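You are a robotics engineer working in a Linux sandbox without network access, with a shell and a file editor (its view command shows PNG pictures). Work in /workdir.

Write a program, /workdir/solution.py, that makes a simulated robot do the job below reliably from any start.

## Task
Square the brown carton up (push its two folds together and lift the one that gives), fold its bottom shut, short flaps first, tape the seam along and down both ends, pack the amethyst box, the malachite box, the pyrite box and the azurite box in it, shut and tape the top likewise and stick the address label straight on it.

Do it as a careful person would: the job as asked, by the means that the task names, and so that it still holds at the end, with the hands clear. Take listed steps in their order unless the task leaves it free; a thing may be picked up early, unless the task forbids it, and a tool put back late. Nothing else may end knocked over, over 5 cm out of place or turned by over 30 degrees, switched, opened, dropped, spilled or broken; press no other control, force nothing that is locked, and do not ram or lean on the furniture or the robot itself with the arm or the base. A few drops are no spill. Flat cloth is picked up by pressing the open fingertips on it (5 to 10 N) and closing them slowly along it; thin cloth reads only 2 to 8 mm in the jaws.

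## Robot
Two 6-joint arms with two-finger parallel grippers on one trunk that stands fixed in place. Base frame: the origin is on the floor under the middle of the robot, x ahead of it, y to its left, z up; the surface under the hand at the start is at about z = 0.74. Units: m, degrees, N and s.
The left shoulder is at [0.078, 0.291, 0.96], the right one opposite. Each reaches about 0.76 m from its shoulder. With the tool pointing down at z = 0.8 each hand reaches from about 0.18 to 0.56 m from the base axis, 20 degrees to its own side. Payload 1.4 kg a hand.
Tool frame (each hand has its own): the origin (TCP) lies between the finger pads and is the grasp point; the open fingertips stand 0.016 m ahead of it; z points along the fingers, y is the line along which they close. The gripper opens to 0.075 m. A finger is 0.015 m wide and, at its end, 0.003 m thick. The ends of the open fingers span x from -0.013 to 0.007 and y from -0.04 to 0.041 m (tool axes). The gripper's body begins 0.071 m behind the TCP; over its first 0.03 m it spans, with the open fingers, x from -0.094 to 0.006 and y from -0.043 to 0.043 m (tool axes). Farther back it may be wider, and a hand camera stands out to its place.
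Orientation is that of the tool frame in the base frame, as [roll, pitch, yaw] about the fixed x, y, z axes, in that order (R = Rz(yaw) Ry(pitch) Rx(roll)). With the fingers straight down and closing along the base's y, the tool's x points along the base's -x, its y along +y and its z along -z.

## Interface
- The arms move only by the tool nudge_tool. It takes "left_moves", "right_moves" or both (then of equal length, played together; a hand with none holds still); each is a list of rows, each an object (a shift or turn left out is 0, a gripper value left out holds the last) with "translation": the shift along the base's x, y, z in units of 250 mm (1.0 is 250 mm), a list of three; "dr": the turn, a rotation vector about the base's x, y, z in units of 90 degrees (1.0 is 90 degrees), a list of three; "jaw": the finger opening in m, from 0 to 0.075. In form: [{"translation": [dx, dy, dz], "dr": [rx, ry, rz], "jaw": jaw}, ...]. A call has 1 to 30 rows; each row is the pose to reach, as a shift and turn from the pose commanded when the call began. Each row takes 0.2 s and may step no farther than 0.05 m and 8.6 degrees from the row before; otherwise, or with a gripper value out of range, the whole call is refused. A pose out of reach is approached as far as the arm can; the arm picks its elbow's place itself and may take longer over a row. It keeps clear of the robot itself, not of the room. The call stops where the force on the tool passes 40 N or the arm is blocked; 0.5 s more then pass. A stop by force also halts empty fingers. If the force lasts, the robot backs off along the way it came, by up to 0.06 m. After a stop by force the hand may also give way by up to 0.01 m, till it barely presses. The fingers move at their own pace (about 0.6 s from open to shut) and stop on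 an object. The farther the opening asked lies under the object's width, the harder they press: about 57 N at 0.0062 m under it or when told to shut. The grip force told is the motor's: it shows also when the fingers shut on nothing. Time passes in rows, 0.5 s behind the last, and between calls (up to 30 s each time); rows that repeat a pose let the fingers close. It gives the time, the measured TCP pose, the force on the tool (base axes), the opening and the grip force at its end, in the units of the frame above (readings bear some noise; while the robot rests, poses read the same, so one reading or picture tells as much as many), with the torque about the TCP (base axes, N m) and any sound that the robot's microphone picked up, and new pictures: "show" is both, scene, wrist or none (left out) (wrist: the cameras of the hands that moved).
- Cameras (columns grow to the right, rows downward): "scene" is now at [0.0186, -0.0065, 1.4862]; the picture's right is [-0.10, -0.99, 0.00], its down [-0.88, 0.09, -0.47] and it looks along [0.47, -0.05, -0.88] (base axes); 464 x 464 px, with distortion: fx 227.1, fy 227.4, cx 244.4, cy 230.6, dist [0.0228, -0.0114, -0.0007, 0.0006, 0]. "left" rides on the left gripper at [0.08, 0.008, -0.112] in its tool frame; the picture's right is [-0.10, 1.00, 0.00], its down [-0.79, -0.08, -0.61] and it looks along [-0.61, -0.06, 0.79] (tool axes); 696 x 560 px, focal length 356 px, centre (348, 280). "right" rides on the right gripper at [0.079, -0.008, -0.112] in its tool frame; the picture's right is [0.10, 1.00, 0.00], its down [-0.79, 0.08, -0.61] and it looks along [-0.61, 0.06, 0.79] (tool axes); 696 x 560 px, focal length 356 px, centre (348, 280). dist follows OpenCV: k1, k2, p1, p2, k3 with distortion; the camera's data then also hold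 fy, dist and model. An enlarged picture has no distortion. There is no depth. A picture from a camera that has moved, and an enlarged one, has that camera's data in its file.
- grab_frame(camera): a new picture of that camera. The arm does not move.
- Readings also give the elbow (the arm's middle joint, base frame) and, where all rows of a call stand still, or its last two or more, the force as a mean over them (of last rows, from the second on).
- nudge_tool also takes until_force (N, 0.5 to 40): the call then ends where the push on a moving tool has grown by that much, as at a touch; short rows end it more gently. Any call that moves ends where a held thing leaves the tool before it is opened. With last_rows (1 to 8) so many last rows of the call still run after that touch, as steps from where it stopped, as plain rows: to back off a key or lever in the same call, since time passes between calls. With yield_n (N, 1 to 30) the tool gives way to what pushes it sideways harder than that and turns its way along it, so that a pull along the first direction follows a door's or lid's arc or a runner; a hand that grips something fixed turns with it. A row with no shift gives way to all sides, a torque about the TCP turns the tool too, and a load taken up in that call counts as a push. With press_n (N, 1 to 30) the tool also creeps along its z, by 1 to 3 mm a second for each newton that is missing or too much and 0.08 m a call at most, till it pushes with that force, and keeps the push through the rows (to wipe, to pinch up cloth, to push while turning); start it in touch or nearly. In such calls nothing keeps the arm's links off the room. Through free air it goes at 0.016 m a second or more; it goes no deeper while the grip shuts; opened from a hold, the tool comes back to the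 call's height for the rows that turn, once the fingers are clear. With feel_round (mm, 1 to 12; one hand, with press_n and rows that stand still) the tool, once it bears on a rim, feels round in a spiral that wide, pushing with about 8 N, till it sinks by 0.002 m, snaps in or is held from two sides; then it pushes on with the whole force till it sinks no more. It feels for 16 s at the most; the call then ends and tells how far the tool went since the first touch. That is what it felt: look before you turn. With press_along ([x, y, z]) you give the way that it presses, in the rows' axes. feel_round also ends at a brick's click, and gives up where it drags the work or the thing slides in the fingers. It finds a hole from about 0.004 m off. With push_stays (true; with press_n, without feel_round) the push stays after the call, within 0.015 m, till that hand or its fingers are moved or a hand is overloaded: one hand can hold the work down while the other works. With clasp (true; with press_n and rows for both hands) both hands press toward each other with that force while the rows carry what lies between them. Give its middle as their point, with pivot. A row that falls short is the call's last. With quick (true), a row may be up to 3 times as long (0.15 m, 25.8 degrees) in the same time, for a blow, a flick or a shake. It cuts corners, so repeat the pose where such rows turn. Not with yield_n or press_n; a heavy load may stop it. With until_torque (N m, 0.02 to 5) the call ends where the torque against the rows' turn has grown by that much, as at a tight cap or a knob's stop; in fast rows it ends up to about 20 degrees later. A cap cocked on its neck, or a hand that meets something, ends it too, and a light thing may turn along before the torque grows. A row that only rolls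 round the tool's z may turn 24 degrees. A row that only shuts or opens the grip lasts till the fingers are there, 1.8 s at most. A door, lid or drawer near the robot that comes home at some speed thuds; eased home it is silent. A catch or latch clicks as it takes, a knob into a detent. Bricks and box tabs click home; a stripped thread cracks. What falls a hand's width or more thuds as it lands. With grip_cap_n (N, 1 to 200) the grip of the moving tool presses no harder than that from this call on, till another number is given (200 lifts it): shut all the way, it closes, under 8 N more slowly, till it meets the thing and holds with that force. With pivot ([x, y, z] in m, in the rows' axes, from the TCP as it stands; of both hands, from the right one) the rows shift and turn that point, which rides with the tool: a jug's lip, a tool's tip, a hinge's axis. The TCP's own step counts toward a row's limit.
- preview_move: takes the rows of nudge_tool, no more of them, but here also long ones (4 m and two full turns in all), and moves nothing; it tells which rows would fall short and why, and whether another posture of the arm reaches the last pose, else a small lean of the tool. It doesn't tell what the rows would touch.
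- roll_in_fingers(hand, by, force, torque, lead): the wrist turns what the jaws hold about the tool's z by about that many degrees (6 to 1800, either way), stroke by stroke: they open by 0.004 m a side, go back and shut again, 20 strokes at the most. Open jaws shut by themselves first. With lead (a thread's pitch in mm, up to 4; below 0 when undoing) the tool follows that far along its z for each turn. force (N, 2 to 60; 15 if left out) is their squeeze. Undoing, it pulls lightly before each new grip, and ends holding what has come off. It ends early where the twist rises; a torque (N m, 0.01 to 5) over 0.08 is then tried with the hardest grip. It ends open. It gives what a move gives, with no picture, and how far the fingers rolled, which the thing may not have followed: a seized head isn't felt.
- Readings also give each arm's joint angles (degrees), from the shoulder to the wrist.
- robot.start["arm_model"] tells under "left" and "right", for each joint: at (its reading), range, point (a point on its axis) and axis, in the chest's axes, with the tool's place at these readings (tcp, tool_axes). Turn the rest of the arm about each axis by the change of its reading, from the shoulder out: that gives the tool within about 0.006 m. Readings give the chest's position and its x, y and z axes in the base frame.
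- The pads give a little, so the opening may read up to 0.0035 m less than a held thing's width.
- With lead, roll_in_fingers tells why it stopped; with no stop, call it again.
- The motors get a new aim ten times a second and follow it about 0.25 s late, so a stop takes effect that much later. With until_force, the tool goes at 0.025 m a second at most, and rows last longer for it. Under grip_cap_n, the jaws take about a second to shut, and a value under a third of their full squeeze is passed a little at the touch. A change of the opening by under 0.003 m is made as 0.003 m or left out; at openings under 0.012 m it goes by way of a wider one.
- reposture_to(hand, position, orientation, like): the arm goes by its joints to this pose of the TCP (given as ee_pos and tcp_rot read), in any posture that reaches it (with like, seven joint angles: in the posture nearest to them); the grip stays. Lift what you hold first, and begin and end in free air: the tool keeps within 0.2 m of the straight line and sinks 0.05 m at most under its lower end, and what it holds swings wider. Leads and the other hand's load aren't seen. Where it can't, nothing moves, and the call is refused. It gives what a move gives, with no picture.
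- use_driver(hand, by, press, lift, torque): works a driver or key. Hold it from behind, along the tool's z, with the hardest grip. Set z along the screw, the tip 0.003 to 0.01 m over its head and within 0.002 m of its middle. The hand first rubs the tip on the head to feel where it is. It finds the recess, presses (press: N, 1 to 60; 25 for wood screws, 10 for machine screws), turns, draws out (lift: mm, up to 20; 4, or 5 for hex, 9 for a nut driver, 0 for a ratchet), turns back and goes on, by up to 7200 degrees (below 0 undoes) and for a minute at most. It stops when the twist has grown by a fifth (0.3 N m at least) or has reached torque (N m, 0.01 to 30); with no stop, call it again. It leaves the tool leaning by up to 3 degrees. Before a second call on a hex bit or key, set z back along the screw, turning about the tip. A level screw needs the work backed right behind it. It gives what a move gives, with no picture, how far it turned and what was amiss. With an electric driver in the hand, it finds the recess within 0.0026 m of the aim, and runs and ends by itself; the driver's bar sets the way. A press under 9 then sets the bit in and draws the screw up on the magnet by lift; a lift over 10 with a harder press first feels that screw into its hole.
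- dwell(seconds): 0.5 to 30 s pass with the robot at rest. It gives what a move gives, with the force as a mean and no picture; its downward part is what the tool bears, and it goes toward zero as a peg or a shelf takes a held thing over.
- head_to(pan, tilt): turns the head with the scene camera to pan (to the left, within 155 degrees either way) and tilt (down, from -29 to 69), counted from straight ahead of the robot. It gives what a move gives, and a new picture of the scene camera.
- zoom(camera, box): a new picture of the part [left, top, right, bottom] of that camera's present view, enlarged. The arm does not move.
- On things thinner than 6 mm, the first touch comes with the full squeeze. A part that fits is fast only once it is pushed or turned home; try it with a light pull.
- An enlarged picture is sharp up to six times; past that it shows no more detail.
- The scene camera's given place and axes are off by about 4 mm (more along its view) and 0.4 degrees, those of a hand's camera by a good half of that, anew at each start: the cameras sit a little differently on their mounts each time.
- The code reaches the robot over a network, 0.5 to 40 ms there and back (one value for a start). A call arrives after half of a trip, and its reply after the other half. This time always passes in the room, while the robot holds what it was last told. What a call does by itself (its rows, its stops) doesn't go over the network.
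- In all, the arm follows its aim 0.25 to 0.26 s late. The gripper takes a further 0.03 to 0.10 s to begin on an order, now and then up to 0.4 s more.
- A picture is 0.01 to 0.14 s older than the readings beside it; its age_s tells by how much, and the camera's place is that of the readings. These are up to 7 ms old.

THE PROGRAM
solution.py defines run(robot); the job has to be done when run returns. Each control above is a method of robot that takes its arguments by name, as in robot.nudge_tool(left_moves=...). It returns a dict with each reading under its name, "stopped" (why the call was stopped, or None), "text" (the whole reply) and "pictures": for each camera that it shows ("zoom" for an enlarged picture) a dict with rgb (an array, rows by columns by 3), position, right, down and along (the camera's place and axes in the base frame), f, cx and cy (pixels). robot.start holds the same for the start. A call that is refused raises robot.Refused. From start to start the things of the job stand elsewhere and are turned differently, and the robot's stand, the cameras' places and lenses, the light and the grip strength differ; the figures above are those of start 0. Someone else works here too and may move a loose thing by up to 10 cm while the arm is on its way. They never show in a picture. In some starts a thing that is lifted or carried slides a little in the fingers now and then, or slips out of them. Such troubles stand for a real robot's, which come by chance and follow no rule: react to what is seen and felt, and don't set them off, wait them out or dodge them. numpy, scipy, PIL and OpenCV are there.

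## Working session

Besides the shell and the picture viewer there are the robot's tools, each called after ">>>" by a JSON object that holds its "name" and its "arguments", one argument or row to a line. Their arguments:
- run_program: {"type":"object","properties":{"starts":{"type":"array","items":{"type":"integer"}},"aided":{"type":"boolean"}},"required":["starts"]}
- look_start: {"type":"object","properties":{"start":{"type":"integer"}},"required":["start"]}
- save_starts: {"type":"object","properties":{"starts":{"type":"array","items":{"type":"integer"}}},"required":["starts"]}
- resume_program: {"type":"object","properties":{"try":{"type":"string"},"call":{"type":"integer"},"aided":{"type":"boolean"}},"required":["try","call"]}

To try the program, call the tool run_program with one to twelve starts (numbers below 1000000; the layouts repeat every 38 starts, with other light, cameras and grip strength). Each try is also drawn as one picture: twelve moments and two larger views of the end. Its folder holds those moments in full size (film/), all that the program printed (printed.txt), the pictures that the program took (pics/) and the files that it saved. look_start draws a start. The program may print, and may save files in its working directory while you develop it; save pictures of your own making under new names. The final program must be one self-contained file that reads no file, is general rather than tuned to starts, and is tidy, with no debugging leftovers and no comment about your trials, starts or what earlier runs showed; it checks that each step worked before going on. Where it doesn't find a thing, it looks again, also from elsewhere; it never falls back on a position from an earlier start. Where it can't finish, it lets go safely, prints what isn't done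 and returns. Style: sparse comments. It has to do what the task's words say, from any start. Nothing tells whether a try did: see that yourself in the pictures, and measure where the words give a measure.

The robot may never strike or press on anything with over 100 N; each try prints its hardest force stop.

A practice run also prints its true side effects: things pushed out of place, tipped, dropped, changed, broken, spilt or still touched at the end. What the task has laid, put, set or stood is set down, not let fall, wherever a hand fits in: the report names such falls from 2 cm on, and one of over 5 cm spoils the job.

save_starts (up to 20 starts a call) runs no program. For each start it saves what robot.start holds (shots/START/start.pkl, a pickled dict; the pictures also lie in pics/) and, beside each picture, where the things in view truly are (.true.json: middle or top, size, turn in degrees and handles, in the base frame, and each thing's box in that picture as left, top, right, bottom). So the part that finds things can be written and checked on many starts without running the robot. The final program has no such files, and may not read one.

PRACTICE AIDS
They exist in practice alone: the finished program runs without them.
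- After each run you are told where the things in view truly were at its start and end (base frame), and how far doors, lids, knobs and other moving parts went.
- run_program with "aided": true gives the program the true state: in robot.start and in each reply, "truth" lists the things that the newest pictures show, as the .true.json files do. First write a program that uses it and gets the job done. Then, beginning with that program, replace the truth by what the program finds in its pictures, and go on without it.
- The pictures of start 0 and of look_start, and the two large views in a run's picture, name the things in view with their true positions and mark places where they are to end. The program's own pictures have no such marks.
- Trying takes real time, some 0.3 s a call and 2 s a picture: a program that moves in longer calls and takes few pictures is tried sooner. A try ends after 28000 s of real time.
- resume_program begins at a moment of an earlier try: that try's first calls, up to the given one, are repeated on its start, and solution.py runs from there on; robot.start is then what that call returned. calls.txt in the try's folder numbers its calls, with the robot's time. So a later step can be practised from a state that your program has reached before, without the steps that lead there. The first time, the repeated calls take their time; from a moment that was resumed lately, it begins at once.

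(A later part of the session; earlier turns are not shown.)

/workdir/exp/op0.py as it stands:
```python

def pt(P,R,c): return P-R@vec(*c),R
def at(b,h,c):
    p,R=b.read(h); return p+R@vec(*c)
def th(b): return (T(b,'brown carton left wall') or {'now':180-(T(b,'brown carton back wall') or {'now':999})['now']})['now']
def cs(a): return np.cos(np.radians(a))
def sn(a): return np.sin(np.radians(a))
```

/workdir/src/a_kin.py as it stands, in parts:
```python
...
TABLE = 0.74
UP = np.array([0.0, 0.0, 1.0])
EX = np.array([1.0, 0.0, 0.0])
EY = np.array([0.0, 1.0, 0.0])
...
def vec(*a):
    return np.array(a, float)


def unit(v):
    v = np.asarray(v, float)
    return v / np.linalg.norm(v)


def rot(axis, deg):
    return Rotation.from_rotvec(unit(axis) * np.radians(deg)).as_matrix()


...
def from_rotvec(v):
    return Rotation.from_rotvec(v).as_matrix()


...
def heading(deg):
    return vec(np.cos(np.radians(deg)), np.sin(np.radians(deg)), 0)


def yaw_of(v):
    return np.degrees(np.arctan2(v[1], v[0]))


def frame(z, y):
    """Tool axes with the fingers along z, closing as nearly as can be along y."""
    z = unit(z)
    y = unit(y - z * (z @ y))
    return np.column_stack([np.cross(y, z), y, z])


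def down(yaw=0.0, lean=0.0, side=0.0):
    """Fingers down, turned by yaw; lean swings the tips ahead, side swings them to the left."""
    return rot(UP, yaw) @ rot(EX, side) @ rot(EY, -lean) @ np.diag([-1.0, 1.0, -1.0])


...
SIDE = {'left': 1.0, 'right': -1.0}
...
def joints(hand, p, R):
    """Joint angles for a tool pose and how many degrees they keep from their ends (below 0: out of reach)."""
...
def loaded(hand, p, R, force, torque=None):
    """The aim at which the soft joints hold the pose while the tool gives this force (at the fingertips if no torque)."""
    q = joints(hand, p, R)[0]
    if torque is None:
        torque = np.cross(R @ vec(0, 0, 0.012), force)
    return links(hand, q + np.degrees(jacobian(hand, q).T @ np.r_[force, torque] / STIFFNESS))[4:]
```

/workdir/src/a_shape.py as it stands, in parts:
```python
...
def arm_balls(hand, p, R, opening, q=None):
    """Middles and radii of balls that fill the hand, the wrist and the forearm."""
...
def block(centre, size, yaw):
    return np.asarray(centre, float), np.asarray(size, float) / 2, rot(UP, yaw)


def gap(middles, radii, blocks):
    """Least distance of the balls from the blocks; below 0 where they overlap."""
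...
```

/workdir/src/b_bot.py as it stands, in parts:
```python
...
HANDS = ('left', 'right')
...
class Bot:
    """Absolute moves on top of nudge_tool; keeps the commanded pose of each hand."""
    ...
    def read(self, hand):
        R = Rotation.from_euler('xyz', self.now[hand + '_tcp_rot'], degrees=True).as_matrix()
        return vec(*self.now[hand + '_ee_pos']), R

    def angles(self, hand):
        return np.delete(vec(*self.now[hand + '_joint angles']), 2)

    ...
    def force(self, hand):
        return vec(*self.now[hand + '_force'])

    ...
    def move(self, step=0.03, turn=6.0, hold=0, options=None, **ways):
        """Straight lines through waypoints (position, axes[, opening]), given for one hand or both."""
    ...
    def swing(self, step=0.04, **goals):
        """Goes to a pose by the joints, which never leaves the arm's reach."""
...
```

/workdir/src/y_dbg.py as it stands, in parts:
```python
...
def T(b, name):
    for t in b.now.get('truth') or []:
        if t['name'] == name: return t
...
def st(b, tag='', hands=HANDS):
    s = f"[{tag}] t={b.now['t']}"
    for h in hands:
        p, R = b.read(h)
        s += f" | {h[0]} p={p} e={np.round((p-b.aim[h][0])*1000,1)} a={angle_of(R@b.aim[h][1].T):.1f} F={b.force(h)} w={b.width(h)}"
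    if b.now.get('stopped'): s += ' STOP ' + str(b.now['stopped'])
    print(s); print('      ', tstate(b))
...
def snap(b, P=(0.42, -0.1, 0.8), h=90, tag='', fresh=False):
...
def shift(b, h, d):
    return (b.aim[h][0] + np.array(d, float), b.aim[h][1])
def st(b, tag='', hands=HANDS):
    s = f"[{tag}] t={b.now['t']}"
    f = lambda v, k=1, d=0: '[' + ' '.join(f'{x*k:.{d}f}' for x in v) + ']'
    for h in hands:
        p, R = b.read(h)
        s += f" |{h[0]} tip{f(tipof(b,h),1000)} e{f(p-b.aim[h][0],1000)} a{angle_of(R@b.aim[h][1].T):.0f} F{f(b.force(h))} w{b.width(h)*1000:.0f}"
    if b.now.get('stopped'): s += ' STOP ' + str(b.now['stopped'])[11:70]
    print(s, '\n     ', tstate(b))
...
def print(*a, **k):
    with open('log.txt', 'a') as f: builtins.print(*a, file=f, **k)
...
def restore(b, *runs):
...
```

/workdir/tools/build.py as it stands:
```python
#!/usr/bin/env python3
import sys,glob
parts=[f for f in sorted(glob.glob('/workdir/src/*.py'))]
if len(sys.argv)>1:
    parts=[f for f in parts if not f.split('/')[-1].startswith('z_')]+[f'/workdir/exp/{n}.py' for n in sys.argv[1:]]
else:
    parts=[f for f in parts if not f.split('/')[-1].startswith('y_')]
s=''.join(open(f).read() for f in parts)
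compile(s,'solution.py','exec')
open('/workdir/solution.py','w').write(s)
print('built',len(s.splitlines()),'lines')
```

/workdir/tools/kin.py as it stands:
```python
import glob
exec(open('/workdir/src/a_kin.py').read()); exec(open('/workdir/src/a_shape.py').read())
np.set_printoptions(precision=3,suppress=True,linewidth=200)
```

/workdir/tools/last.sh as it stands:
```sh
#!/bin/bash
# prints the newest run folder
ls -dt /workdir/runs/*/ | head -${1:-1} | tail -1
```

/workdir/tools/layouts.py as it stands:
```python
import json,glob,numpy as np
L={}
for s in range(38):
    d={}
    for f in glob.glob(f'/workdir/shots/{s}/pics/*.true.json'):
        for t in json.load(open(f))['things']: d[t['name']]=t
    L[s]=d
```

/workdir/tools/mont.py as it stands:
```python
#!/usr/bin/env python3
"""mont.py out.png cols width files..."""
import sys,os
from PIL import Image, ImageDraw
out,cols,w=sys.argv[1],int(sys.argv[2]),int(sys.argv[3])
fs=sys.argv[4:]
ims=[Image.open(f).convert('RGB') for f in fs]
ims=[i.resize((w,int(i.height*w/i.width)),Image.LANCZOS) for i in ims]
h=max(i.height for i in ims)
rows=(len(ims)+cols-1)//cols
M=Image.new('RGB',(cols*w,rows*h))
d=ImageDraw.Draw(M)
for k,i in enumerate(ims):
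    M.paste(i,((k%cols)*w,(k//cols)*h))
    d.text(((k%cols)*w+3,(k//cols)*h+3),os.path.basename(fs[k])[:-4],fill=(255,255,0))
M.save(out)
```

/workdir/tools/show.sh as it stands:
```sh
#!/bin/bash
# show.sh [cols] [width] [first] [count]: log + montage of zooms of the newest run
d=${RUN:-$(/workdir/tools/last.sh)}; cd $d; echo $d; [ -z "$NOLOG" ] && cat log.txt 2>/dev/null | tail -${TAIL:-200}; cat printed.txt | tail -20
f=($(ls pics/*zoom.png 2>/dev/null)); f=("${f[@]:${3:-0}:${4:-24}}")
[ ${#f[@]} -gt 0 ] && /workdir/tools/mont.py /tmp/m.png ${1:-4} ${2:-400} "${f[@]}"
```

```bash
cd /workdir && cat > /tmp/r.py <<'EOF'
exec(open('/workdir/tools/layouts.py').read())
for s,d in L.items():
    c=d.get('brown carton'); g=d.get('red tape gun'); f=d.get('label feeder')
    if c:
        e=np.array([np.cos(np.radians(c['yaw'])),np.sin(np.radians(c['yaw']))]); m=np.array(c['centre'][:2])+e*0.07
    print(s,'mid',np.round(m,2) if c else None,c and round(c['yaw']),'gun',g and (g['centre'][:2],g['yaw']),'feeder',f and (f['centre'][:2],f['yaw']))
EOF
python3 /tmp/r.py; cat exp/gun2.py
```

```text
0 mid [ 0.36 -0.19] -83 gun None feeder ([0.552, 0.0], -74.0)
1 mid [ 0.46 -0.14] -83 gun None feeder ([0.6, 0.172], -89.0)
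2 mid [ 0.51 -0.07] -87 gun None feeder None
3 mid [ 0.42 -0.17] -101 gun None feeder ([0.637, 0.027], -90.0)
4 mid [ 0.43 -0.11] -90 gun None feeder ([0.586, 0.22], -90.0)
5 mid [ 0.4  -0.23] -114 gun None feeder ([0.602, 0.099], -77.0)
6 mid [ 0.32 -0.19] -81 gun None feeder ([0.494, 0.089], -102.0)
7 mid None None gun None feeder None
8 mid [ 0.46 -0.23] -128 gun None feeder ([0.676, 0.136], -98.0)
9 mid [ 0.4 -0.3] -93 gun None feeder ([0.549, 0.023], -78.0)
10 mid [ 0.44 -0.21] -83 gun None feeder ([0.673, 0.197], -104.0)
11 mid [ 0.38 -0.26] -90 gun None feeder ([0.536, 0.07], -90.0)
12 mid [ 0.38 -0.17] -70 gun None feeder ([0.58, 0.11], -81.0)
13 mid [ 0.34 -0.25] -112 gun None feeder ([0.556, 0.074], -85.0)
14 mid None None gun None feeder None
15 mid [ 0.43 -0.22] -100 gun None feeder ([0.586, 0.07], -90.0)
16 mid [ 0.42 -0.19] -68 gun None feeder ([0.547, 0.148], -77.0)
17 mid [ 0.32 -0.06] -67 gun None feeder ([0.463, 0.221], -90.0)
18 mid [ 0.43 -0.2 ] -90 gun ([0.464, -0.506], 10.0) feeder ([0.586, 0.12], -90.0)
19 mid [ 0.39 -0.29] -79 gun None feeder ([0.545, 0.113], -118.0)
20 mid [ 0.44 -0.16] -90 gun None feeder ([0.467, 0.126], -85.0)
21 mid [ 0.47 -0.2 ] -98 gun None feeder ([0.653, 0.087], -128.0)
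22 mid [ 0.47 -0.17] -74 gun None feeder None
23 mid [ 0.35 -0.06] -49 gun None feeder ([0.494, 0.161], -93.0)
24 mid [ 0.41 -0.2 ] -84 gun None feeder ([0.54, 0.08], -72.0)
25 mid [ 0.38 -0.16] -90 gun None feeder ([0.536, 0.17], -90.0)
26 mid [ 0.43 -0.12] -118 gun None feeder ([0.632, 0.162], -82.0)
27 mid [ 0.43 -0.16] -90 gun ([0.464, -0.456], 10.0) feeder ([0.586, 0.17], -90.0)
28 mid [ 0.46 -0.13] -84 gun None feeder ([0.597, 0.246], -111.0)
29 mid [ 0.34 -0.23] -98 gun None feeder ([0.546, 0.034], -74.0)
30 mid [ 0.31 -0.17] -68 gun None feeder ([0.44, 0.124], -91.0)
31 mid [ 0.43 -0.08] -60 gun None feeder ([0.589, 0.171], -87.0)
32 mid [ 0.48 -0.2 ] -90 gun None feeder ([0.636, 0.12], -90.0)
33 mid [ 0.48 -0.16] -90 gun None feeder ([0.636, 0.17], -90.0)
34 mid [ 0.47 -0.29] -76 gun None feeder None
35 mid [ 0.42 -0.08] -71 gun None feeder ([0.59, 0.247], -101.0)
36 mid [ 0.41 -0.14] -80 gun None feeder ([0.626, 0.154], -101.0)
37 mid [ 0.52 -0.19] -81 gun None feeder ([0.588, 0.222], -111.0)

def run(robot):
    b=Bot(robot); restore(b,'019_start4')
    v=viewpose((0.46,0.10,0.90),(0.46,-0.17,0.77)); print(v,joints('left',*v))
    b.swing(left=(*v,0.075))
    C=(0.46,-0.165,0.79)
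    wsnap(b,'left',C,130)
    G=gunframe(-EX,-29)
    b.move(right=[gaim(vec(0.43,-0.165,0.763),G,(0,0,-8))],step=0.01); gunst(b,'8N')
    b.move(right=[gaim(vec(0.39,-0.165,0.763),G,(0,0,-8))],step=0.01); gunst(b,'8N')
    wsnap(b,'left',C,130)
    b.move(right=[gaim(vec(0.39,-0.165,0.763),G,(0,0,0))],step=0.01); gunst(b,'0N')
    for z in (0.78,0.80,0.83):
        b.move(right=[gaim(vec(0.39,-0.165,z),G)],step=0.01); gunst(b,f'up {z}')
        wsnap(b,'left',C,130)
    snap(b,(0.45,-0.17,0.76),50,'rolled')
```

```bash
cd /workdir && cat > /tmp/r.py <<'EOF'
exec(open('/workdir/tools/kin.py').read())
cs=lambda a:np.cos(np.radians(a)); sn=lambda a:np.sin(np.radians(a))
def pose(h,C,e,sig,psi,mode,jaw):
    n=e if h=='left' else -e; fwd=np.cross(UP,e)
    u=cs(psi)*UP+sn(psi)*fwd; z=sn(sig)*n-cs(sig)*u
    w=np.cross(n,u)
    R=frame(z,w); 
    if (R[:,0]@n>0)!=(mode=='in'): R=frame(z,-w)
    if mode=='side':
        R=frame(z,e); 
        if R[:,0]@fwd*cs(psi)-R[:,0]@UP*sn(psi)>0: R=frame(z,-e)
    return C-n*0.109-R@vec(-0.003,0,0.016),R
for C2,yaw in (((0.43,-0.16),-90),((0.43,-0.1),-90),((0.36,-0.2),-90),((0.5,-0.2),-90),((0.43,-0.16),-65),((0.43,-0.16),-115)):
  e=heading(yaw); print(C2,yaw)
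  for h in ('left','right'):
    out=[]
    for mode,sigs in (('in',(20,30,40,50,60,70)),('out',(50,60,70,80)),('side',(30,40,50,60))):
      best=None
      for sig in sigs:
        for psi0 in range(-100,-30,5):
            room=99;cl=9;tr=9
            for t in np.linspace(0,1,7):
                C=vec(*C2,0.814+0.08*min(1,t*3) if t<1 else 0.858)
                p,R=pose(h,C,e,sig,psi0+90*t,mode,0.04); q,r=joints(h,p,R); room=min(room,r)
                m,rad=arm_balls(h,p,R,0.04 if mode!='side' else 0,q); cl=min(cl,(m[:,2]-rad).min()-TABLE)
                tr=min(tr,gap(m,rad,[block((0,0,0.9),(0.2,0.42,0.6),0)]))
            s=min(room/10,(cl-0.0)/0.035,tr/0.02)
            if best is None or s>best[0]: best=(round(s,2),sig,psi0,round(room),round(cl,3),round(tr,3))
      out.append((mode,*[float(x) for x in best]))
    print('  ',h,*out)
EOF
python3 /tmp/r.py
```

```text
(0.43, -0.16) -90
   left ('in', -0.69, 30.0, -55.0, -7.0, 0.051, 0.08) ('out', 1.37, 50.0, -55.0, 14.0, 0.052, 0.072) ('side', 1.36, 60.0, -40.0, 17.0, 0.048, 0.136)
   right ('in', 0.79, 40.0, -75.0, 9.0, 0.028, 0.154) ('out', 0.18, 50.0, -75.0, 2.0, 0.032, 0.112) ('side', -0.08, 40.0, -75.0, 2.0, -0.003, 0.123)
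(0.43, -0.1) -90
   left ('in', 0.14, 40.0, -50.0, 1.0, 0.045, 0.094) ('out', 1.36, 50.0, -55.0, 14.0, 0.052, 0.065) ('side', 1.1, 60.0, -45.0, 17.0, 0.039, 0.131)
   right ('in', 0.72, 50.0, -70.0, 11.0, 0.025, 0.154) ('out', 0.39, 60.0, -70.0, 4.0, 0.034, 0.113) ('side', 0.22, 40.0, -70.0, 3.0, 0.008, 0.099)
(0.36, -0.2) -90
   left ('in', -1.73, 30.0, -80.0, -17.0, 0.028, 0.019) ('out', 1.67, 50.0, -35.0, 20.0, 0.059, 0.047) ('side', 1.78, 50.0, -35.0, 20.0, 0.062, 0.079)
   right ('in', 0.95, 30.0, -70.0, 10.0, 0.036, 0.118) ('out', -2.76, 50.0, -45.0, -28.0, 0.055, 0.147) ('side', 0.34, 30.0, -70.0, 6.0, 0.012, 0.085)
(0.5, -0.2) -90
   left ('in', -0.66, 30.0, -80.0, -7.0, 0.028, 0.113) ('out', 1.0, 70.0, -60.0, 21.0, 0.035, 0.149) ('side', -0.12, 60.0, -70.0, 0.0, -0.004, 0.159)
   right ('in', 0.17, 40.0, -85.0, 2.0, 0.022, 0.208) ('out', -0.6, 50.0, -85.0, -6.0, 0.022, 0.168) ('side', -0.87, 30.0, -85.0, -9.0, -0.021, 0.146)
(0.43, -0.16) -65
   left ('in', -3.96, 40.0, -100.0, -40.0, -0.004, 0.015) ('out', 1.67, 50.0, -35.0, 26.0, 0.059, 0.038) ('side', 2.04, 30.0, -35.0, 28.0, 0.071, 0.056)
   right ('in', -0.08, 20.0, -85.0, -1.0, 0.024, 0.172) ('out', -5.51, 50.0, -85.0, -55.0, -0.003, 0.232) ('side', -1.21, 30.0, -90.0, -12.0, -0.031, 0.164)
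(0.43, -0.16) -115
   left ('in', 0.44, 60.0, -95.0, 6.0, 0.016, 0.201) ('out', -0.18, 70.0, -95.0, -2.0, 0.013, 0.165) ('side', -1.26, 50.0, -100.0, -11.0, -0.044, 0.147)
   right ('in', 1.06, 50.0, -45.0, 12.0, 0.037, 0.117) ('out', 0.79, 70.0, -45.0, 10.0, 0.028, 0.101) ('side', 1.13, 50.0, -50.0, 11.0, 0.041, 0.091)
```

```bash
cd /workdir && cat >> exp/op0.py <<'EOF'
def tube(b):
    """middle, long axis (left wall -> right wall), axis bottom -> top"""
    g=lambda n: T(b,'brown carton '+n); a=e=m=None
    for w in ('front','back','left','right'):
        if g(w+' top flap') and g(w+' bottom flap'): a=unit(vec(*g(w+' top flap')['pivot'])-vec(*g(w+' bottom flap')['pivot']))
    if g('back wall'):
        f=vec(*T(b,'brown carton')['centre']); m=(f+vec(*g('back wall')['centre']))/2
        if a is None: a=-vec(*g('back wall')['axis'])
    for n,s in (('front bottom flap',-1),('front top flap',1),('back bottom flap',1),('back top flap',-1)):
        if g(n): e=s*vec(*g(n)['axis'])
    return m,e,a
def ts(b,tag,hands=HANDS):
    st(b,tag,hands); m,e,a=tube(b); print('       mid',m,'e',e,'a',a)
def clasp(h,P,e,sig,psi):
    n=e if h=='left' else -e; fwd=np.cross(UP,e)
    R=rot(np.cross(UP,fwd),psi)@down(yaw_of(fwd),0,-sig if h=='left' else sig)
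    return pt(P-n*0.109,R,(-0.003,-0.003 if h=='left' else 0.003,0.015))
EOF
cat > exp/cl1.py <<'EOF'

def run(robot):
    b=Bot(robot); restore(b,'028_start4','030_start4')
    m,e,a=tube(b); e=heading(yaw_of(e)); print(m,e,a); fwd=np.cross(UP,e); C=(0.43,-0.12,0.84)
    P=m-fwd*0.033; sig=35
    def both(P,psi,f,off=0): return {h:loaded(h,*clasp(h,P-(e if h=='left' else -e)*off,e,sig,psi),(e if h=='left' else -e)*f+UP*0.35*(f>1)) for h in HANDS}
    g=both(P+UP*0.1,-45,0,0.04); b.swing(**{h:(*g[h],0) for h in g})
    b.move(**{h:[v] for h,v in both(P,-45,0,0.015).items()}); st(b,'pre')
    b.move(**{h:[v] for h,v in both(P,-45,4).items()},step=0.01); snap(b,C,80,'clasp',True)
    for z,psi in ((0.02,-45),(0.06,-45),(0.11,-45),(0.11,-20),(0.11,5)):
        b.move(**{h:[v] for h,v in both(P+UP*z,psi,4).items()},step=0.015,turn=5); ts(b,f'{z} {psi}')
    snap(b,C,80,'up',True)
    for f in (3,2):
        b.move(**{h:[v] for h,v in both(P+UP*z,psi,f).items()},step=0.015,turn=5); ts(b,f'{f}')
    for z in (0.095,0.08,0.07):
        b.move(**{h:[v] for h,v in both(P+UP*z,psi,3).items()},step=0.01,turn=5); ts(b,f'{z}')
    b.move(**{h:[v] for h,v in both(P+UP*z,psi,0,0.03).items()},step=0.01); snap(b,C,80,'free',True); ts(b,'end')
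EOF
python3 tools/build.py op0 cl1; cat > /tmp/r.py <<'EOF'
exec(open('/workdir/tools/kin.py').read()); HANDS=('left','right'); exec(open('/workdir/exp/op0.py').read())
for h in HANDS:
  for z,psi in ((0.814,-45),(0.924,-45),(0.924,5),(0.88,5)):
    p,R=clasp(h,vec(0.39,-0.158,z),heading(-89),35,psi); q,r=joints(h,p,R); print(h,z,psi,R[:,2],np.round(q),round(r))
EOF
python3 /tmp/r.py
```

```text
built 409 lines
left 0.814 -45 [ 0.589 -0.563 -0.579] [ 44.  28. 130. -32.  90.  30.] 45
left 0.924 -45 [ 0.589 -0.563 -0.579] [ 44.  11. 122.  -7.  90.  30.] 53
left 0.924 5 [-0.061 -0.575 -0.816] [32. 37. 75. 51. 59. 40.] 37
left 0.88 5 [-0.061 -0.575 -0.816] [32. 39. 81. 42. 59. 40.] 46
right 0.814 -45 [ 0.569  0.584 -0.579] [-16.  14. 145. -13.  44. -17.] 30
right 0.924 -45 [ 0.569  0.584 -0.579] [-16.  -5. 133.  18.  44. -17.] 42
right 0.924 5 [-0.081  0.572 -0.816] [-11.  33.  81.  79.  57. -14.] 9
right 0.88 5 [-0.081  0.572 -0.816] [-11.  35.  87.  70.  57. -14.] 18
```

>>> {"name": "resume_program", "arguments": {
  "try": "030_start4",
  "call": 50,
  "aided": true
}}

```text
start 4: the program ran to its end; ended at 65 s after 20 calls; force stops 0; side effects: none; picture: runs/032_start4/film.png
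truly, at the start (base frame, m): brown carton middle [0.43, -0.035, 0.742], turned -90.0 degrees; amethyst box middle [0.335, 0.172, 0.757], turned -85.0 degrees; brown carton inside top [0.387, -0.035, 0.813], turned -90.0 degrees; malachite box middle [0.328, 0.37, 0.757], turned -53.0 degrees; pyrite box middle [0.577, 0.111, 0.757], turned 16.0 degrees; azurite box middle [0.462, 0.319, 0.757], turned -9.0 degrees; address label middle [0.56, 0.22, 0.815], turned -90.0 degrees; brown carton left bottom flap middle [0.35, 0.0, 0.748], turned to 0.0 degrees (shut 90.0, open 0.0); brown carton front bottom flap middle [0.346, -0.035, 0.742], turned to 0.0 degrees (shut 90.0, open 0.0); brown carton left wall middle [0.429, 0.0, 0.748], turned to 2.0 degrees (shut 90.0, open 0.0); brown carton back bottom flap middle [0.346, -0.175, 0.751], turned to 0.0 degrees (shut 90.0, open 0.0); brown carton back wall middle [0.43, -0.175, 0.751], turned to 178.0 degrees (shut 90.0, open 0.0); brown carton left top flap middle [0.509, 0.0, 0.748], turned to 0.0 degrees (shut 90.0, open 0.0); brown carton front top flap middle [0.513, -0.035, 0.742], turned to 0.0 degrees (shut 90.0, open 0.0); label feeder middle [0.586, 0.22, 0.777], turned -90.0 degrees; brown carton back top flap middle [0.513, -0.175, 0.751], turned to 0.0 degrees (shut 90.0, open 0.0)
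truly, at the end (base frame, m): brown carton middle [0.31, -0.158, 0.859], turned -67.0 degrees; amethyst box middle [0.335, 0.172, 0.757], turned -85.0 degrees; brown carton inside top [0.376, -0.129, 0.901], turned -67.0 degrees; malachite box middle [0.328, 0.37, 0.757], turned -53.0 degrees; pyrite box middle [0.577, 0.111, 0.757], turned 16.0 degrees; azurite box middle [0.462, 0.319, 0.757], turned -9.0 degrees; address label middle [0.56, 0.22, 0.815], turned -90.0 degrees; brown carton right wall middle [0.424, -0.255, 0.859], turned to 66.4 degrees (shut 90.0, open 0.0); brown carton left wall middle [0.341, -0.059, 0.859], turned to 66.4 degrees (shut 90.0, open 0.0); brown carton right bottom flap middle [0.424, -0.255, 0.939], turned to 0.0 degrees (shut 90.0, open 0.0); brown carton left bottom flap middle [0.341, -0.059, 0.939], turned to -0.0 degrees (shut 90.0, open 0.0); brown carton right top flap middle [0.424, -0.255, 0.779], turned to -0.0 degrees (shut 90.0, open 0.0); brown carton left top flap middle [0.341, -0.059, 0.779], turned to 0.7 degrees (shut 90.0, open 0.0); brown carton back wall middle [0.454, -0.157, 0.859], turned to 113.6 degrees (shut 90.0, open 0.0); brown carton back bottom flap middle [0.454, -0.157, 0.943], turned to 0.0 degrees (shut 90.0, open 0.0); brown carton front bottom flap middle [0.31, -0.158, 0.943], turned to 0.0 degrees (shut 90.0, open 0.0)
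truly, parts that move: brown carton left bottom flap turns from 90 (shut) to 0 (open) degrees: 0 at the start, 0 to 0 on the way, -0 at the end; brown carton front bottom flap turns from 90 (shut) to 0 (open) degrees: 0 at the start, 0 to 0 on the way, 0 at the end; brown carton left wall turns from 90 (shut) to 0 (open) degrees: 2 at the start, 2 to 89 on the way, 66.4 at the end; brown carton back bottom flap turns from 90 (shut) to 0 (open) degrees: 0 at the start, 0 to 0 on the way, 0 at the end; brown carton back wall turns from 90 (shut) to 0 (open) degrees: 178 at the start, 91 to 178 on the way, 113.6 at the end; brown carton left top flap turns from 90 (shut) to 0 (open) degrees: 0 at the start, 0 to 0.7 on the way, 0.7 at the end; brown carton front top flap turns from 90 (shut) to 0 (open) degrees: 0 at the start, 0 to 0 on the way, 0 at the end; brown carton back top flap turns from 90 (shut) to 0 (open) degrees: 0 at the start, 0 to 0 on the way, 0 at the end
```

```bash
cd /workdir && tools/show.sh 4 400 -3 | grep -v '^ *C\['
```

```text
/workdir/runs/032_start4/
[ 0.423  -0.158   0.8135] [ 0.01 -1.    0.  ] [0.9999 0.0112 0.    ]
[pre] t=50.0 |l tip[389 -31 809] e[-1 1 -2] a1 F[-0 2 1] w0 |r tip[401 -281 803] e[7 3 -9] a1 F[0 -0 1] w0 
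[clasp] t=51.5 |l tip[391 -50 815] e[1 18 -16] a5 F[-2 5 3] w0 |r tip[399 -266 801] e[14 -12 -14] a4 F[-0 -6 -0] w0 
[0.02 -45] t=52.6 |l tip[388 -48 824] e[-1 21 -26] a6 F[-0 3 -2] w0 |r tip[398 -263 819] e[13 -10 -17] a3 F[0 -4 -2] w0 
       mid [ 0.425  -0.1535  0.8245] e [ 0.03 -1.    0.05] a [ 0.9987  0.0224 -0.0449]
[0.06 -45] t=53.7 |l tip[387 -47 863] e[-2 20 -27] a6 F[0 3 -2] w0 |r tip[396 -263 858] e[10 -9 -17] a3 F[0 -3 -2] w0 
       mid [ 0.4235 -0.154   0.854 ] e [ 0.04 -1.    0.07] a [ 0.9486  0.0113 -0.3162]
[0.11 -45] t=55.1 |l tip[387 -48 913] e[-1 19 -26] a6 F[0 3 -2] w0 |r tip[397 -263 908] e[11 -10 -18] a3 F[1 -4 -0] w0 
       mid [ 0.4165 -0.1555  0.886 ] e [ 0.08 -0.99  0.08] a [ 0.6545 -0.0113 -0.756 ]
[0.11 -20] t=56.8 |l tip[387 -48 918] e[-2 17 -17] a5 F[-4 6 -1] w0 |r tip[397 -264 910] e[10 -10 -17] a4 F[-2 -3 -1] w0 
       mid [ 0.4095 -0.1565  0.884 ] e [ 0.11 -0.99  0.06] a [ 0.4061 -0.0113 -0.9138]
[0.11 5] t=58.7 |l tip[386 -50 919] e[-2 13 -12] a4 F[-6 6 -1] w0 |r tip[396 -259 914] e[6 -6 -15] a2 F[-2 -3 -0] w0 
       mid [ 0.3895 -0.1595  0.878 ] e [ 0.24 -0.97 -0.02] a [-0.3528 -0.0683 -0.9332]
[up] t=58.7 |l tip[386 -50 919] e[-2 13 -12] a4 F[-6 6 -1] w0 |r tip[396 -259 914] e[6 -6 -15] a2 F[-2 -3 -0] w0 
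[3] t=59.7 |l tip[386 -51 918] e[-2 9 -10] a3 F[-4 5 -1] w0 |r tip[396 -260 914] e[6 -2 -14] a1 F[1 -2 1] w0 
       mid [ 0.39   -0.16    0.8775] e [ 0.24 -0.97 -0.02] a [-0.3525 -0.0796 -0.9324]
[2] t=60.5 |l tip[386 -51 919] e[-2 5 -8] a2 F[1 0 0] w0 |r tip[395 -260 913] e[5 1 -12] a1 F[1 -1 -0] w0 
       mid [ 0.39   -0.16    0.8775] e [ 0.24 -0.97 -0.02] a [-0.3428 -0.0686 -0.9369]
[0.095] t=61.5 |l tip[387 -52 910] e[-1 8 -4] a2 F[-1 1 1] w0 |r tip[394 -260 901] e[5 -2 -11] a1 F[-1 -0 0] w0 
       mid [ 0.3925 -0.1605  0.873 ] e [ 0.26 -0.96  0.  ] a [-0.2843 -0.0796 -0.9554]
[0.08] t=62.4 |l tip[392 -56 897] e[3 4 -2] a1 F[1 0 1] w0 |r tip[393 -259 886] e[4 -2 -11] a1 F[2 -2 0] w0 
       mid [ 0.382 -0.158  0.859] e [ 0.39 -0.92  0.  ] a [ 0.  0. -1.]
[0.07] t=63.4 |l tip[391 -56 890] e[2 4 1] a1 F[1 0 1] w0 |r tip[395 -258 878] e[6 -1 -9] a1 F[0 -1 1] w0 
       mid [ 0.3825 -0.1575  0.859 ] e [ 0.4  -0.92  0.  ] a [ 0.  0. -1.]
[free] t=64.9 |l tip[389 -19 875] e[1 -2 -6] a1 F[1 -1 1] w0 |r tip[396 -293 870] e[5 6 -11] a1 F[-2 0 -0] w0 
[end] t=64.9 |l tip[389 -19 875] e[1 -2 -6] a1 F[1 -1 1] w0 |r tip[396 -293 870] e[5 6 -11] a1 F[-2 0 -0] w0 
       mid [ 0.382  -0.1575  0.859 ] e [ 0.4  -0.92  0.  ] a [ 0.  0. -1.]
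```

View /tmp/m.png

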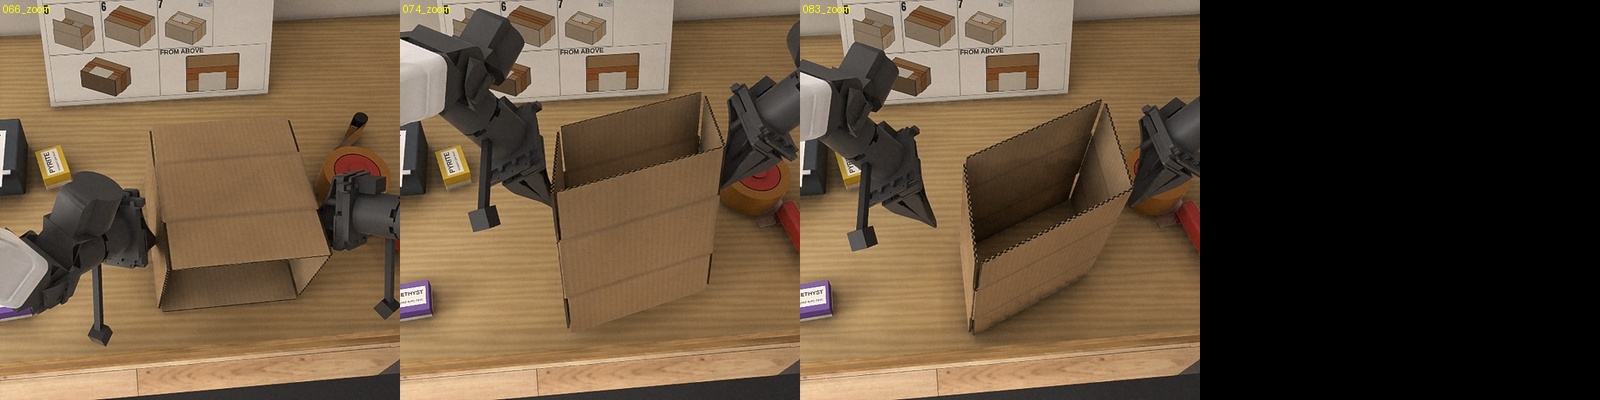

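```bash
cd /workdir && tail -2 runs/032_start4/calls.txt; cat > exp/fl1.py <<'EOF'

def shorts(b,H,n,fwd,a,r=0.052,off=-0.02):
    out={}
    for h in HANDS:
        R=down(yaw_of(fwd),8,-15 if h=='left' else 15)
        P=H[h]+fwd*off+n[h]*(r*sn(a)-0.007*cs(a))+UP*(r*cs(a)+0.007*sn(a))
        out[h]=loaded(h,*pt(P,R,(-0.003,0,0.013)),(n[h]*cs(a)-UP*sn(a))*2.0*np.clip(a/45,0,1))
    return out
def run(robot):
    b=Bot(robot); restore(b,'028_start4','030_start4','032_start4')
    C=(0.39,-0.16,0.9)
    H={h:vec(*T(b,f'brown carton {h} bottom flap')['pivot']) for h in HANDS}; fwd=EX; n={'left':-EY,'right':EY}
    print(H)
    g=shorts(b,H,n,fwd,-25)
    b.move(**{h:[(b.aim[h][0]+UP*0.06-n[h]*0.02,b.aim[h][1]),g[h]] for h in g}); st(b,'pre')
    for a in (0,20,40,60,80,100,120,140):
        g=shorts(b,H,n,fwd,a); b.move(**{h:[g[h]] for h in g},step=0.01); st(b,f'{a}')
        if a in (40,100,140): snap(b,C,70,'',True)
    b.move(**{h:[shift(b,h,UP*0.04),shift(b,h,UP*0.11-n[h]*0.06)] for h in HANDS},step=0.01); snap(b,C,70,'free',True)
EOF
python3 tools/build.py op0 fl1; cat > /tmp/r.py <<'EOF'
exec(open('/workdir/tools/kin.py').read()); HANDS=('left','right'); exec(open('/workdir/exp/op0.py').read()); exec(open('/workdir/exp/fl1.py').read())
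H={'left':vec(.341,-.059,.904),'right':vec(.424,-.255,.904)}
for a in (-25,0,60,140):
  for h,(p,R) in shorts(None,H,{'left':-EY,'right':EY},EX,a).items():
    q,r=joints(h,p,R); print(h,a,np.round(q),round(r))
EOF
python3 /tmp/r.py
```

```text
69 65.0 s grab_frame
70 65.0 s zoom
built 411 lines
left -25 [46. 23. 82. 58. 85. 47.] 30
right -25 [-5. 18. 89. 66. 75. -3.] 22
left 0 [48. 27. 75. 62. 86. 49.] 26
right 0 [-1. 17. 88. 67. 75.  1.] 21
left 60 [52. 37. 66. 61. 87. 54.] 27
right 60 [ 6. 18. 93. 60. 76.  9.] 28
left 140 [51. 37. 80. 49. 88. 53.] 39
right 140 [  5.  21. 104.  46.  78.   8.] 42
```

>>> {"name": "resume_program", "arguments": {
  "try": "032_start4",
  "call": 70,
  "aided": true
}}

```text
start 4: the program ran to its end; ended at 79 s after 18 calls; force stops 0; side effects: none; picture: runs/033_start4/film.png
truly, at the start (base frame, m): brown carton middle [0.43, -0.035, 0.742], turned -90.0 degrees; amethyst box middle [0.335, 0.172, 0.757], turned -85.0 degrees; brown carton inside top [0.387, -0.035, 0.813], turned -90.0 degrees; malachite box middle [0.328, 0.37, 0.757], turned -53.0 degrees; pyrite box middle [0.577, 0.111, 0.757], turned 16.0 degrees; azurite box middle [0.462, 0.319, 0.757], turned -9.0 degrees; address label middle [0.56, 0.22, 0.815], turned -90.0 degrees; brown carton left bottom flap middle [0.35, 0.0, 0.748], turned to 0.0 degrees (shut 90.0, open 0.0); brown carton front bottom flap middle [0.346, -0.035, 0.742], turned to 0.0 degrees (shut 90.0, open 0.0); brown carton left wall middle [0.429, 0.0, 0.748], turned to 2.0 degrees (shut 90.0, open 0.0); brown carton back bottom flap middle [0.346, -0.175, 0.751], turned to 0.0 degrees (shut 90.0, open 0.0); brown carton back wall middle [0.43, -0.175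, 0.751], turned to 178.0 degrees (shut 90.0, open 0.0); brown carton left top flap middle [0.509, 0.0, 0.748], turned to 0.0 degrees (shut 90.0, open 0.0); brown carton front top flap middle [0.513, -0.035, 0.742], turned to 0.0 degrees (shut 90.0, open 0.0); label feeder middle [0.586, 0.22, 0.777], turned -90.0 degrees; brown carton back top flap middle [0.513, -0.175, 0.751], turned to 0.0 degrees (shut 90.0, open 0.0)
truly, at the end (base frame, m): brown carton middle [0.303, -0.182, 0.859], turned -32.0 degrees; amethyst box middle [0.335, 0.172, 0.757], turned -85.0 degrees; brown carton inside top [0.341, -0.122, 0.901], turned -32.0 degrees; malachite box middle [0.328, 0.37, 0.757], turned -53.0 degrees; pyrite box middle [0.577, 0.111, 0.757], turned 16.0 degrees; azurite box middle [0.462, 0.319, 0.757], turned -9.0 degrees; address label middle [0.56, 0.22, 0.815], turned -90.0 degrees; brown carton left bottom flap middle [0.279, -0.095, 0.939], turned to 1.1 degrees (shut 90.0, open 0.0); brown carton right bottom flap middle [0.457, -0.21, 0.939], turned to 1.4 degrees (shut 90.0, open 0.0); brown carton left wall middle [0.279, -0.094, 0.859], turned to 56.2 degrees (shut 90.0, open 0.0); brown carton front bottom flap middle [0.302, -0.183, 0.943], turned to -1.2 degrees (shut 90.0, open 0.0); brown carton right wall middle [0.457, -0.211, 0.859], turned to 56.2 degrees (shut 90.0, open 0.0); brown carton back bottom flap middle [0.433, -0.123, 0.943], turned to 0.1 degrees (shut 90.0, open 0.0); brown carton back wall middle [0.433, -0.123, 0.859], turned to 123.8 degrees (shut 90.0, open 0.0); brown carton left top flap middle [0.279, -0.095, 0.779], turned to 0.7 degrees (shut 90.0, open 0.0); brown carton right top flap middle [0.457, -0.211, 0.779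], turned to 0.0 degrees (shut 90.0, open 0.0)
truly, parts that move: brown carton left bottom flap turns from 90 (shut) to 0 (open) degrees: 0 at the start, 0 to 6.8 on the way, 1.1 at the end; brown carton front bottom flap turns from 90 (shut) to 0 (open) degrees: 0 at the start, -5.9 to 0 on the way, -1.2 at the end; brown carton left wall turns from 90 (shut) to 0 (open) degrees: 2 at the start, 2 to 89 on the way, 56.2 at the end; brown carton back bottom flap turns from 90 (shut) to 0 (open) degrees: 0 at the start, -2 to 0.1 on the way, 0.1 at the end; brown carton back wall turns from 90 (shut) to 0 (open) degrees: 178 at the start, 91 to 178 on the way, 123.8 at the end; brown carton left top flap turns from 90 (shut) to 0 (open) degrees: 0 at the start, 0 to 0.7 on the way, 0.7 at the end; brown carton front top flap turns from 90 (shut) to 0 (open) degrees: 0 at the start, -4.1 to 0.1 on the way, -0.4 at the end; brown carton back top flap turns from 90 (shut) to 0 (open) degrees: 0 at the start, -0.7 to 0.6 on the way, 0.6 at the end
```

```bash
cd /workdir && tools/show.sh 4 400 -4
```

```text
/workdir/runs/033_start4/
{'left': array([ 0.341, -0.059,  0.903]), 'right': array([ 0.424, -0.255,  0.903])}
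   !! reach right -1 [-18.  36.  72.  89.  59. -21.]
[pre] t=67.0 |l tip[321 -31 936] e[-1 -0 -8] a1 F[0 2 -1] w0 |r tip[411 -277 932] e[6 5 -13] a1 F[3 -1 1] w0 
      C[0.31, -0.158, 0.859] y-67 t90 W 66/66/114 B(l/r/f/b) -0/0/0/0 T(l/r/f/b) 1/-0/?/?
[0] t=68.1 |l tip[320 -52 948] e[-2 1 -4] a0 F[-1 2 -1] w0 |r tip[409 -257 936] e[5 4 -16] a1 F[0 -0 -1] w0 
      C[0.311, -0.157, 0.859] y-66 t90 W 67/67/113 B(l/r/f/b) -0/0/0/0 T(l/r/f/b) 1/-0/?/?
[20] t=69.4 |l tip[315 -60 947] e[-6 14 -5] a3 F[-2 3 0] w0 |r tip[415 -246 939] e[11 -6 -13] a3 F[-4 -3 -2] w0 
      C[0.312, -0.16, 0.859] y-61 t90 W 67/67/113 B(l/r/f/b) 7/5/-0/0 T(l/r/f/b) 1/-0/?/?
[40] t=70.5 |l tip[311 -73 936] e[-10 20 -7] a5 F[-5 7 -1] w0 |r tip[425 -234 935] e[21 -12 -8] a6 F[1 -2 0] w0 
      C[0.315, -0.162, 0.859] y-47 t90 W 54/54/126 B(l/r/f/b) 6/6/-2/-1 T(l/r/f/b) 1/-0/?/?
[] t=70.5 |l tip[311 -73 936] e[-10 20 -7] a5 F[-5 7 -1] w0 |r tip[425 -234 935] e[21 -12 -8] a6 F[1 -2 0] w0 
      C[0.315, -0.162, 0.859] y-47 t90 W 54/54/126 B(l/r/f/b) 6/6/-2/-1 T(l/r/f/b) 1/-0/0/0
[60] t=71.6 |l tip[316 -92 924] e[-5 11 -3] a3 F[-4 7 -1] w0 |r tip[417 -216 921] e[13 -6 -9] a3 F[0 -2 -0] w0 
      C[0.312, -0.16, 0.859] y-33 t90 W 35/35/145 B(l/r/f/b) 4/2/-1/-1 T(l/r/f/b) 1/-0/0/0
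[80] t=72.5 |l tip[317 -100 918] e[-3 7 10] a1 F[-1 3 4] w0 |r tip[420 -210 908] e[17 -6 -4] a4 F[2 -2 4] w0 
      C[0.309, -0.16, 0.859] y-29 t90 W 30/30/150 B(l/r/f/b) 4/3/-2/-2 T(l/r/f/b) 1/-0/-0/-0
[100] t=73.7 |l tip[318 -101 915] e[-1 5 26] a1 F[-7 8 8] w0 |r tip[424 -209 902] e[20 -3 9] a5 F[1 -3 10] w0 
      C[0.309, -0.159, 0.859] y-28 t90 W 29/29/151 B(l/r/f/b) 4/4/-2/-2 T(l/r/f/b) 1/-0/-1/-1
[] t=73.7 |l tip[318 -101 915] e[-1 5 26] a1 F[-7 8 8] w0 |r tip[424 -209 902] e[20 -3 9] a5 F[1 -3 10] w0 
      C[0.309, -0.159, 0.859] y-28 t90 W 29/29/151 B(l/r/f/b) 4/4/-2/-2 T(l/r/f/b) 1/-0/-1/-1
[120] t=74.8 |l tip[320 -102 894] e[1 -4 23] a3 F[-1 4 6] w0 |r tip[427 -207 897] e[23 4 21] a7 F[3 -4 17] w0 
      C[0.311, -0.156, 0.859] y-28 t90 W 25/25/155 B(l/r/f/b) 5/1/-3/-1 T(l/r/f/b) 1/-0/-3/-0
[140] t=75.8 |l tip[321 -101 893] e[2 -15 36] a5 F[-1 2 14] w0 |r tip[426 -208 896] e[22 15 34] a8 F[0 -2 21] w0 
      C[0.312, -0.155, 0.859] y-28 t90 W 25/25/155 B(l/r/f/b) 2/1/-6/-1 T(l/r/f/b) 1/-0/-4/1
[] t=75.8 |l tip[321 -101 893] e[2 -15 36] a5 F[-1 2 14] w0 |r tip[426 -208 896] e[22 15 34] a8 F[0 -2 21] w0 
      C[0.312, -0.155, 0.859] y-28 t90 W 25/25/155 B(l/r/f/b) 2/1/-6/-1 T(l/r/f/b) 1/-0/-4/1
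[free] t=79.2 |l tip[318 -25 957] e[-1 -0 -8] a1 F[-0 -0 -1] w0 |r tip[407 -279 958] e[4 4 -12] a1 F[-1 -0 -2] w0 
      C[0.303, -0.182, 0.859] y-32 t90 W 56/56/124 B(l/r/f/b) 1/1/-1/0 T(l/r/f/b) 1/0/?/?
```

View /tmp/m.png

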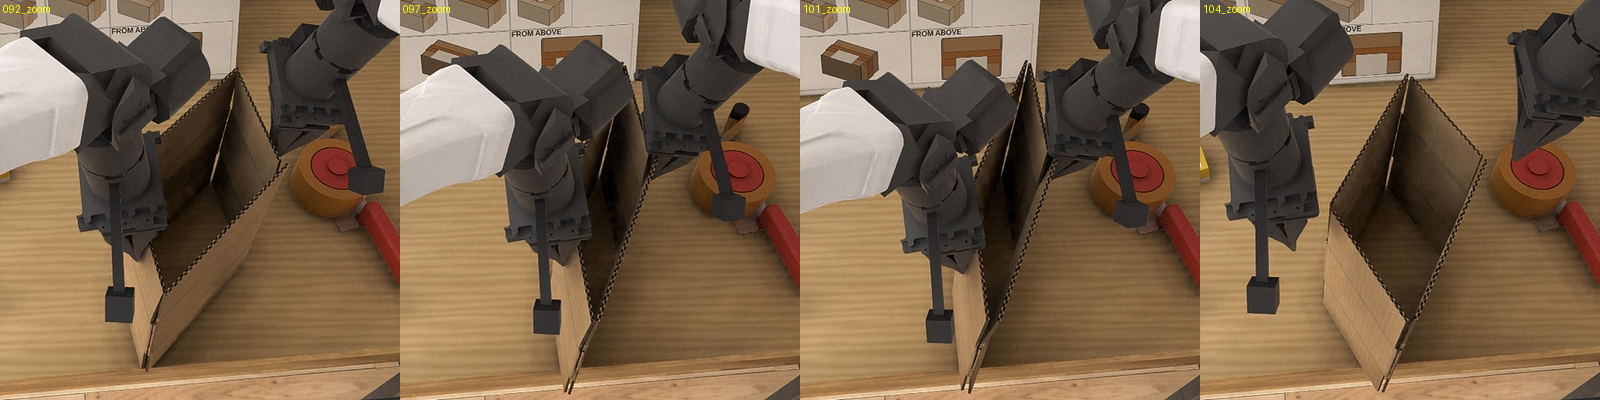

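```bash
cd /workdir && cat > exp/fr.py <<'EOF'

def run(robot):
    b=Bot(robot); rng=np.random.default_rng(1); out=[]
    for k in range(70):
        g={}
        for h in HANDS:
            s=SIDE[h]
            while True:
                if k%5==0: p=vec(rng.uniform(.28,.5),s*rng.uniform(.13,.35),rng.uniform(.9,1.02)); R=down(rng.uniform(-40,40),rng.uniform(0,60),-s*rng.uniform(0,40))
                else:
                    sc=rng.choice([0.003,0.01,0.03]); p=b.aim[h][0]+rng.normal(0,sc,3); R=from_rotvec(rng.normal(0,sc*3,3))@b.aim[h][1]
                if joints(h,p,R)[1]>8 and p[2]>0.89 and s*p[1]>0.12: break
            g[h]=(p,R)
        if k%5==0: b.swing(**g)
        else: b.move(**{h:[v] for h,v in g.items()},step=0.012)
        out.append({h:(joints(h,*b.aim[h])[0],b.angles(h),b.aim[h][0],b.read(h)[0],joints(h,*b.read(h))[0],b.force(h)) for h in HANDS})
    pickle.dump(out,open('fr.pkl','wb'))
EOF
python3 tools/build.py fr
```

```text
built 385 lines
```

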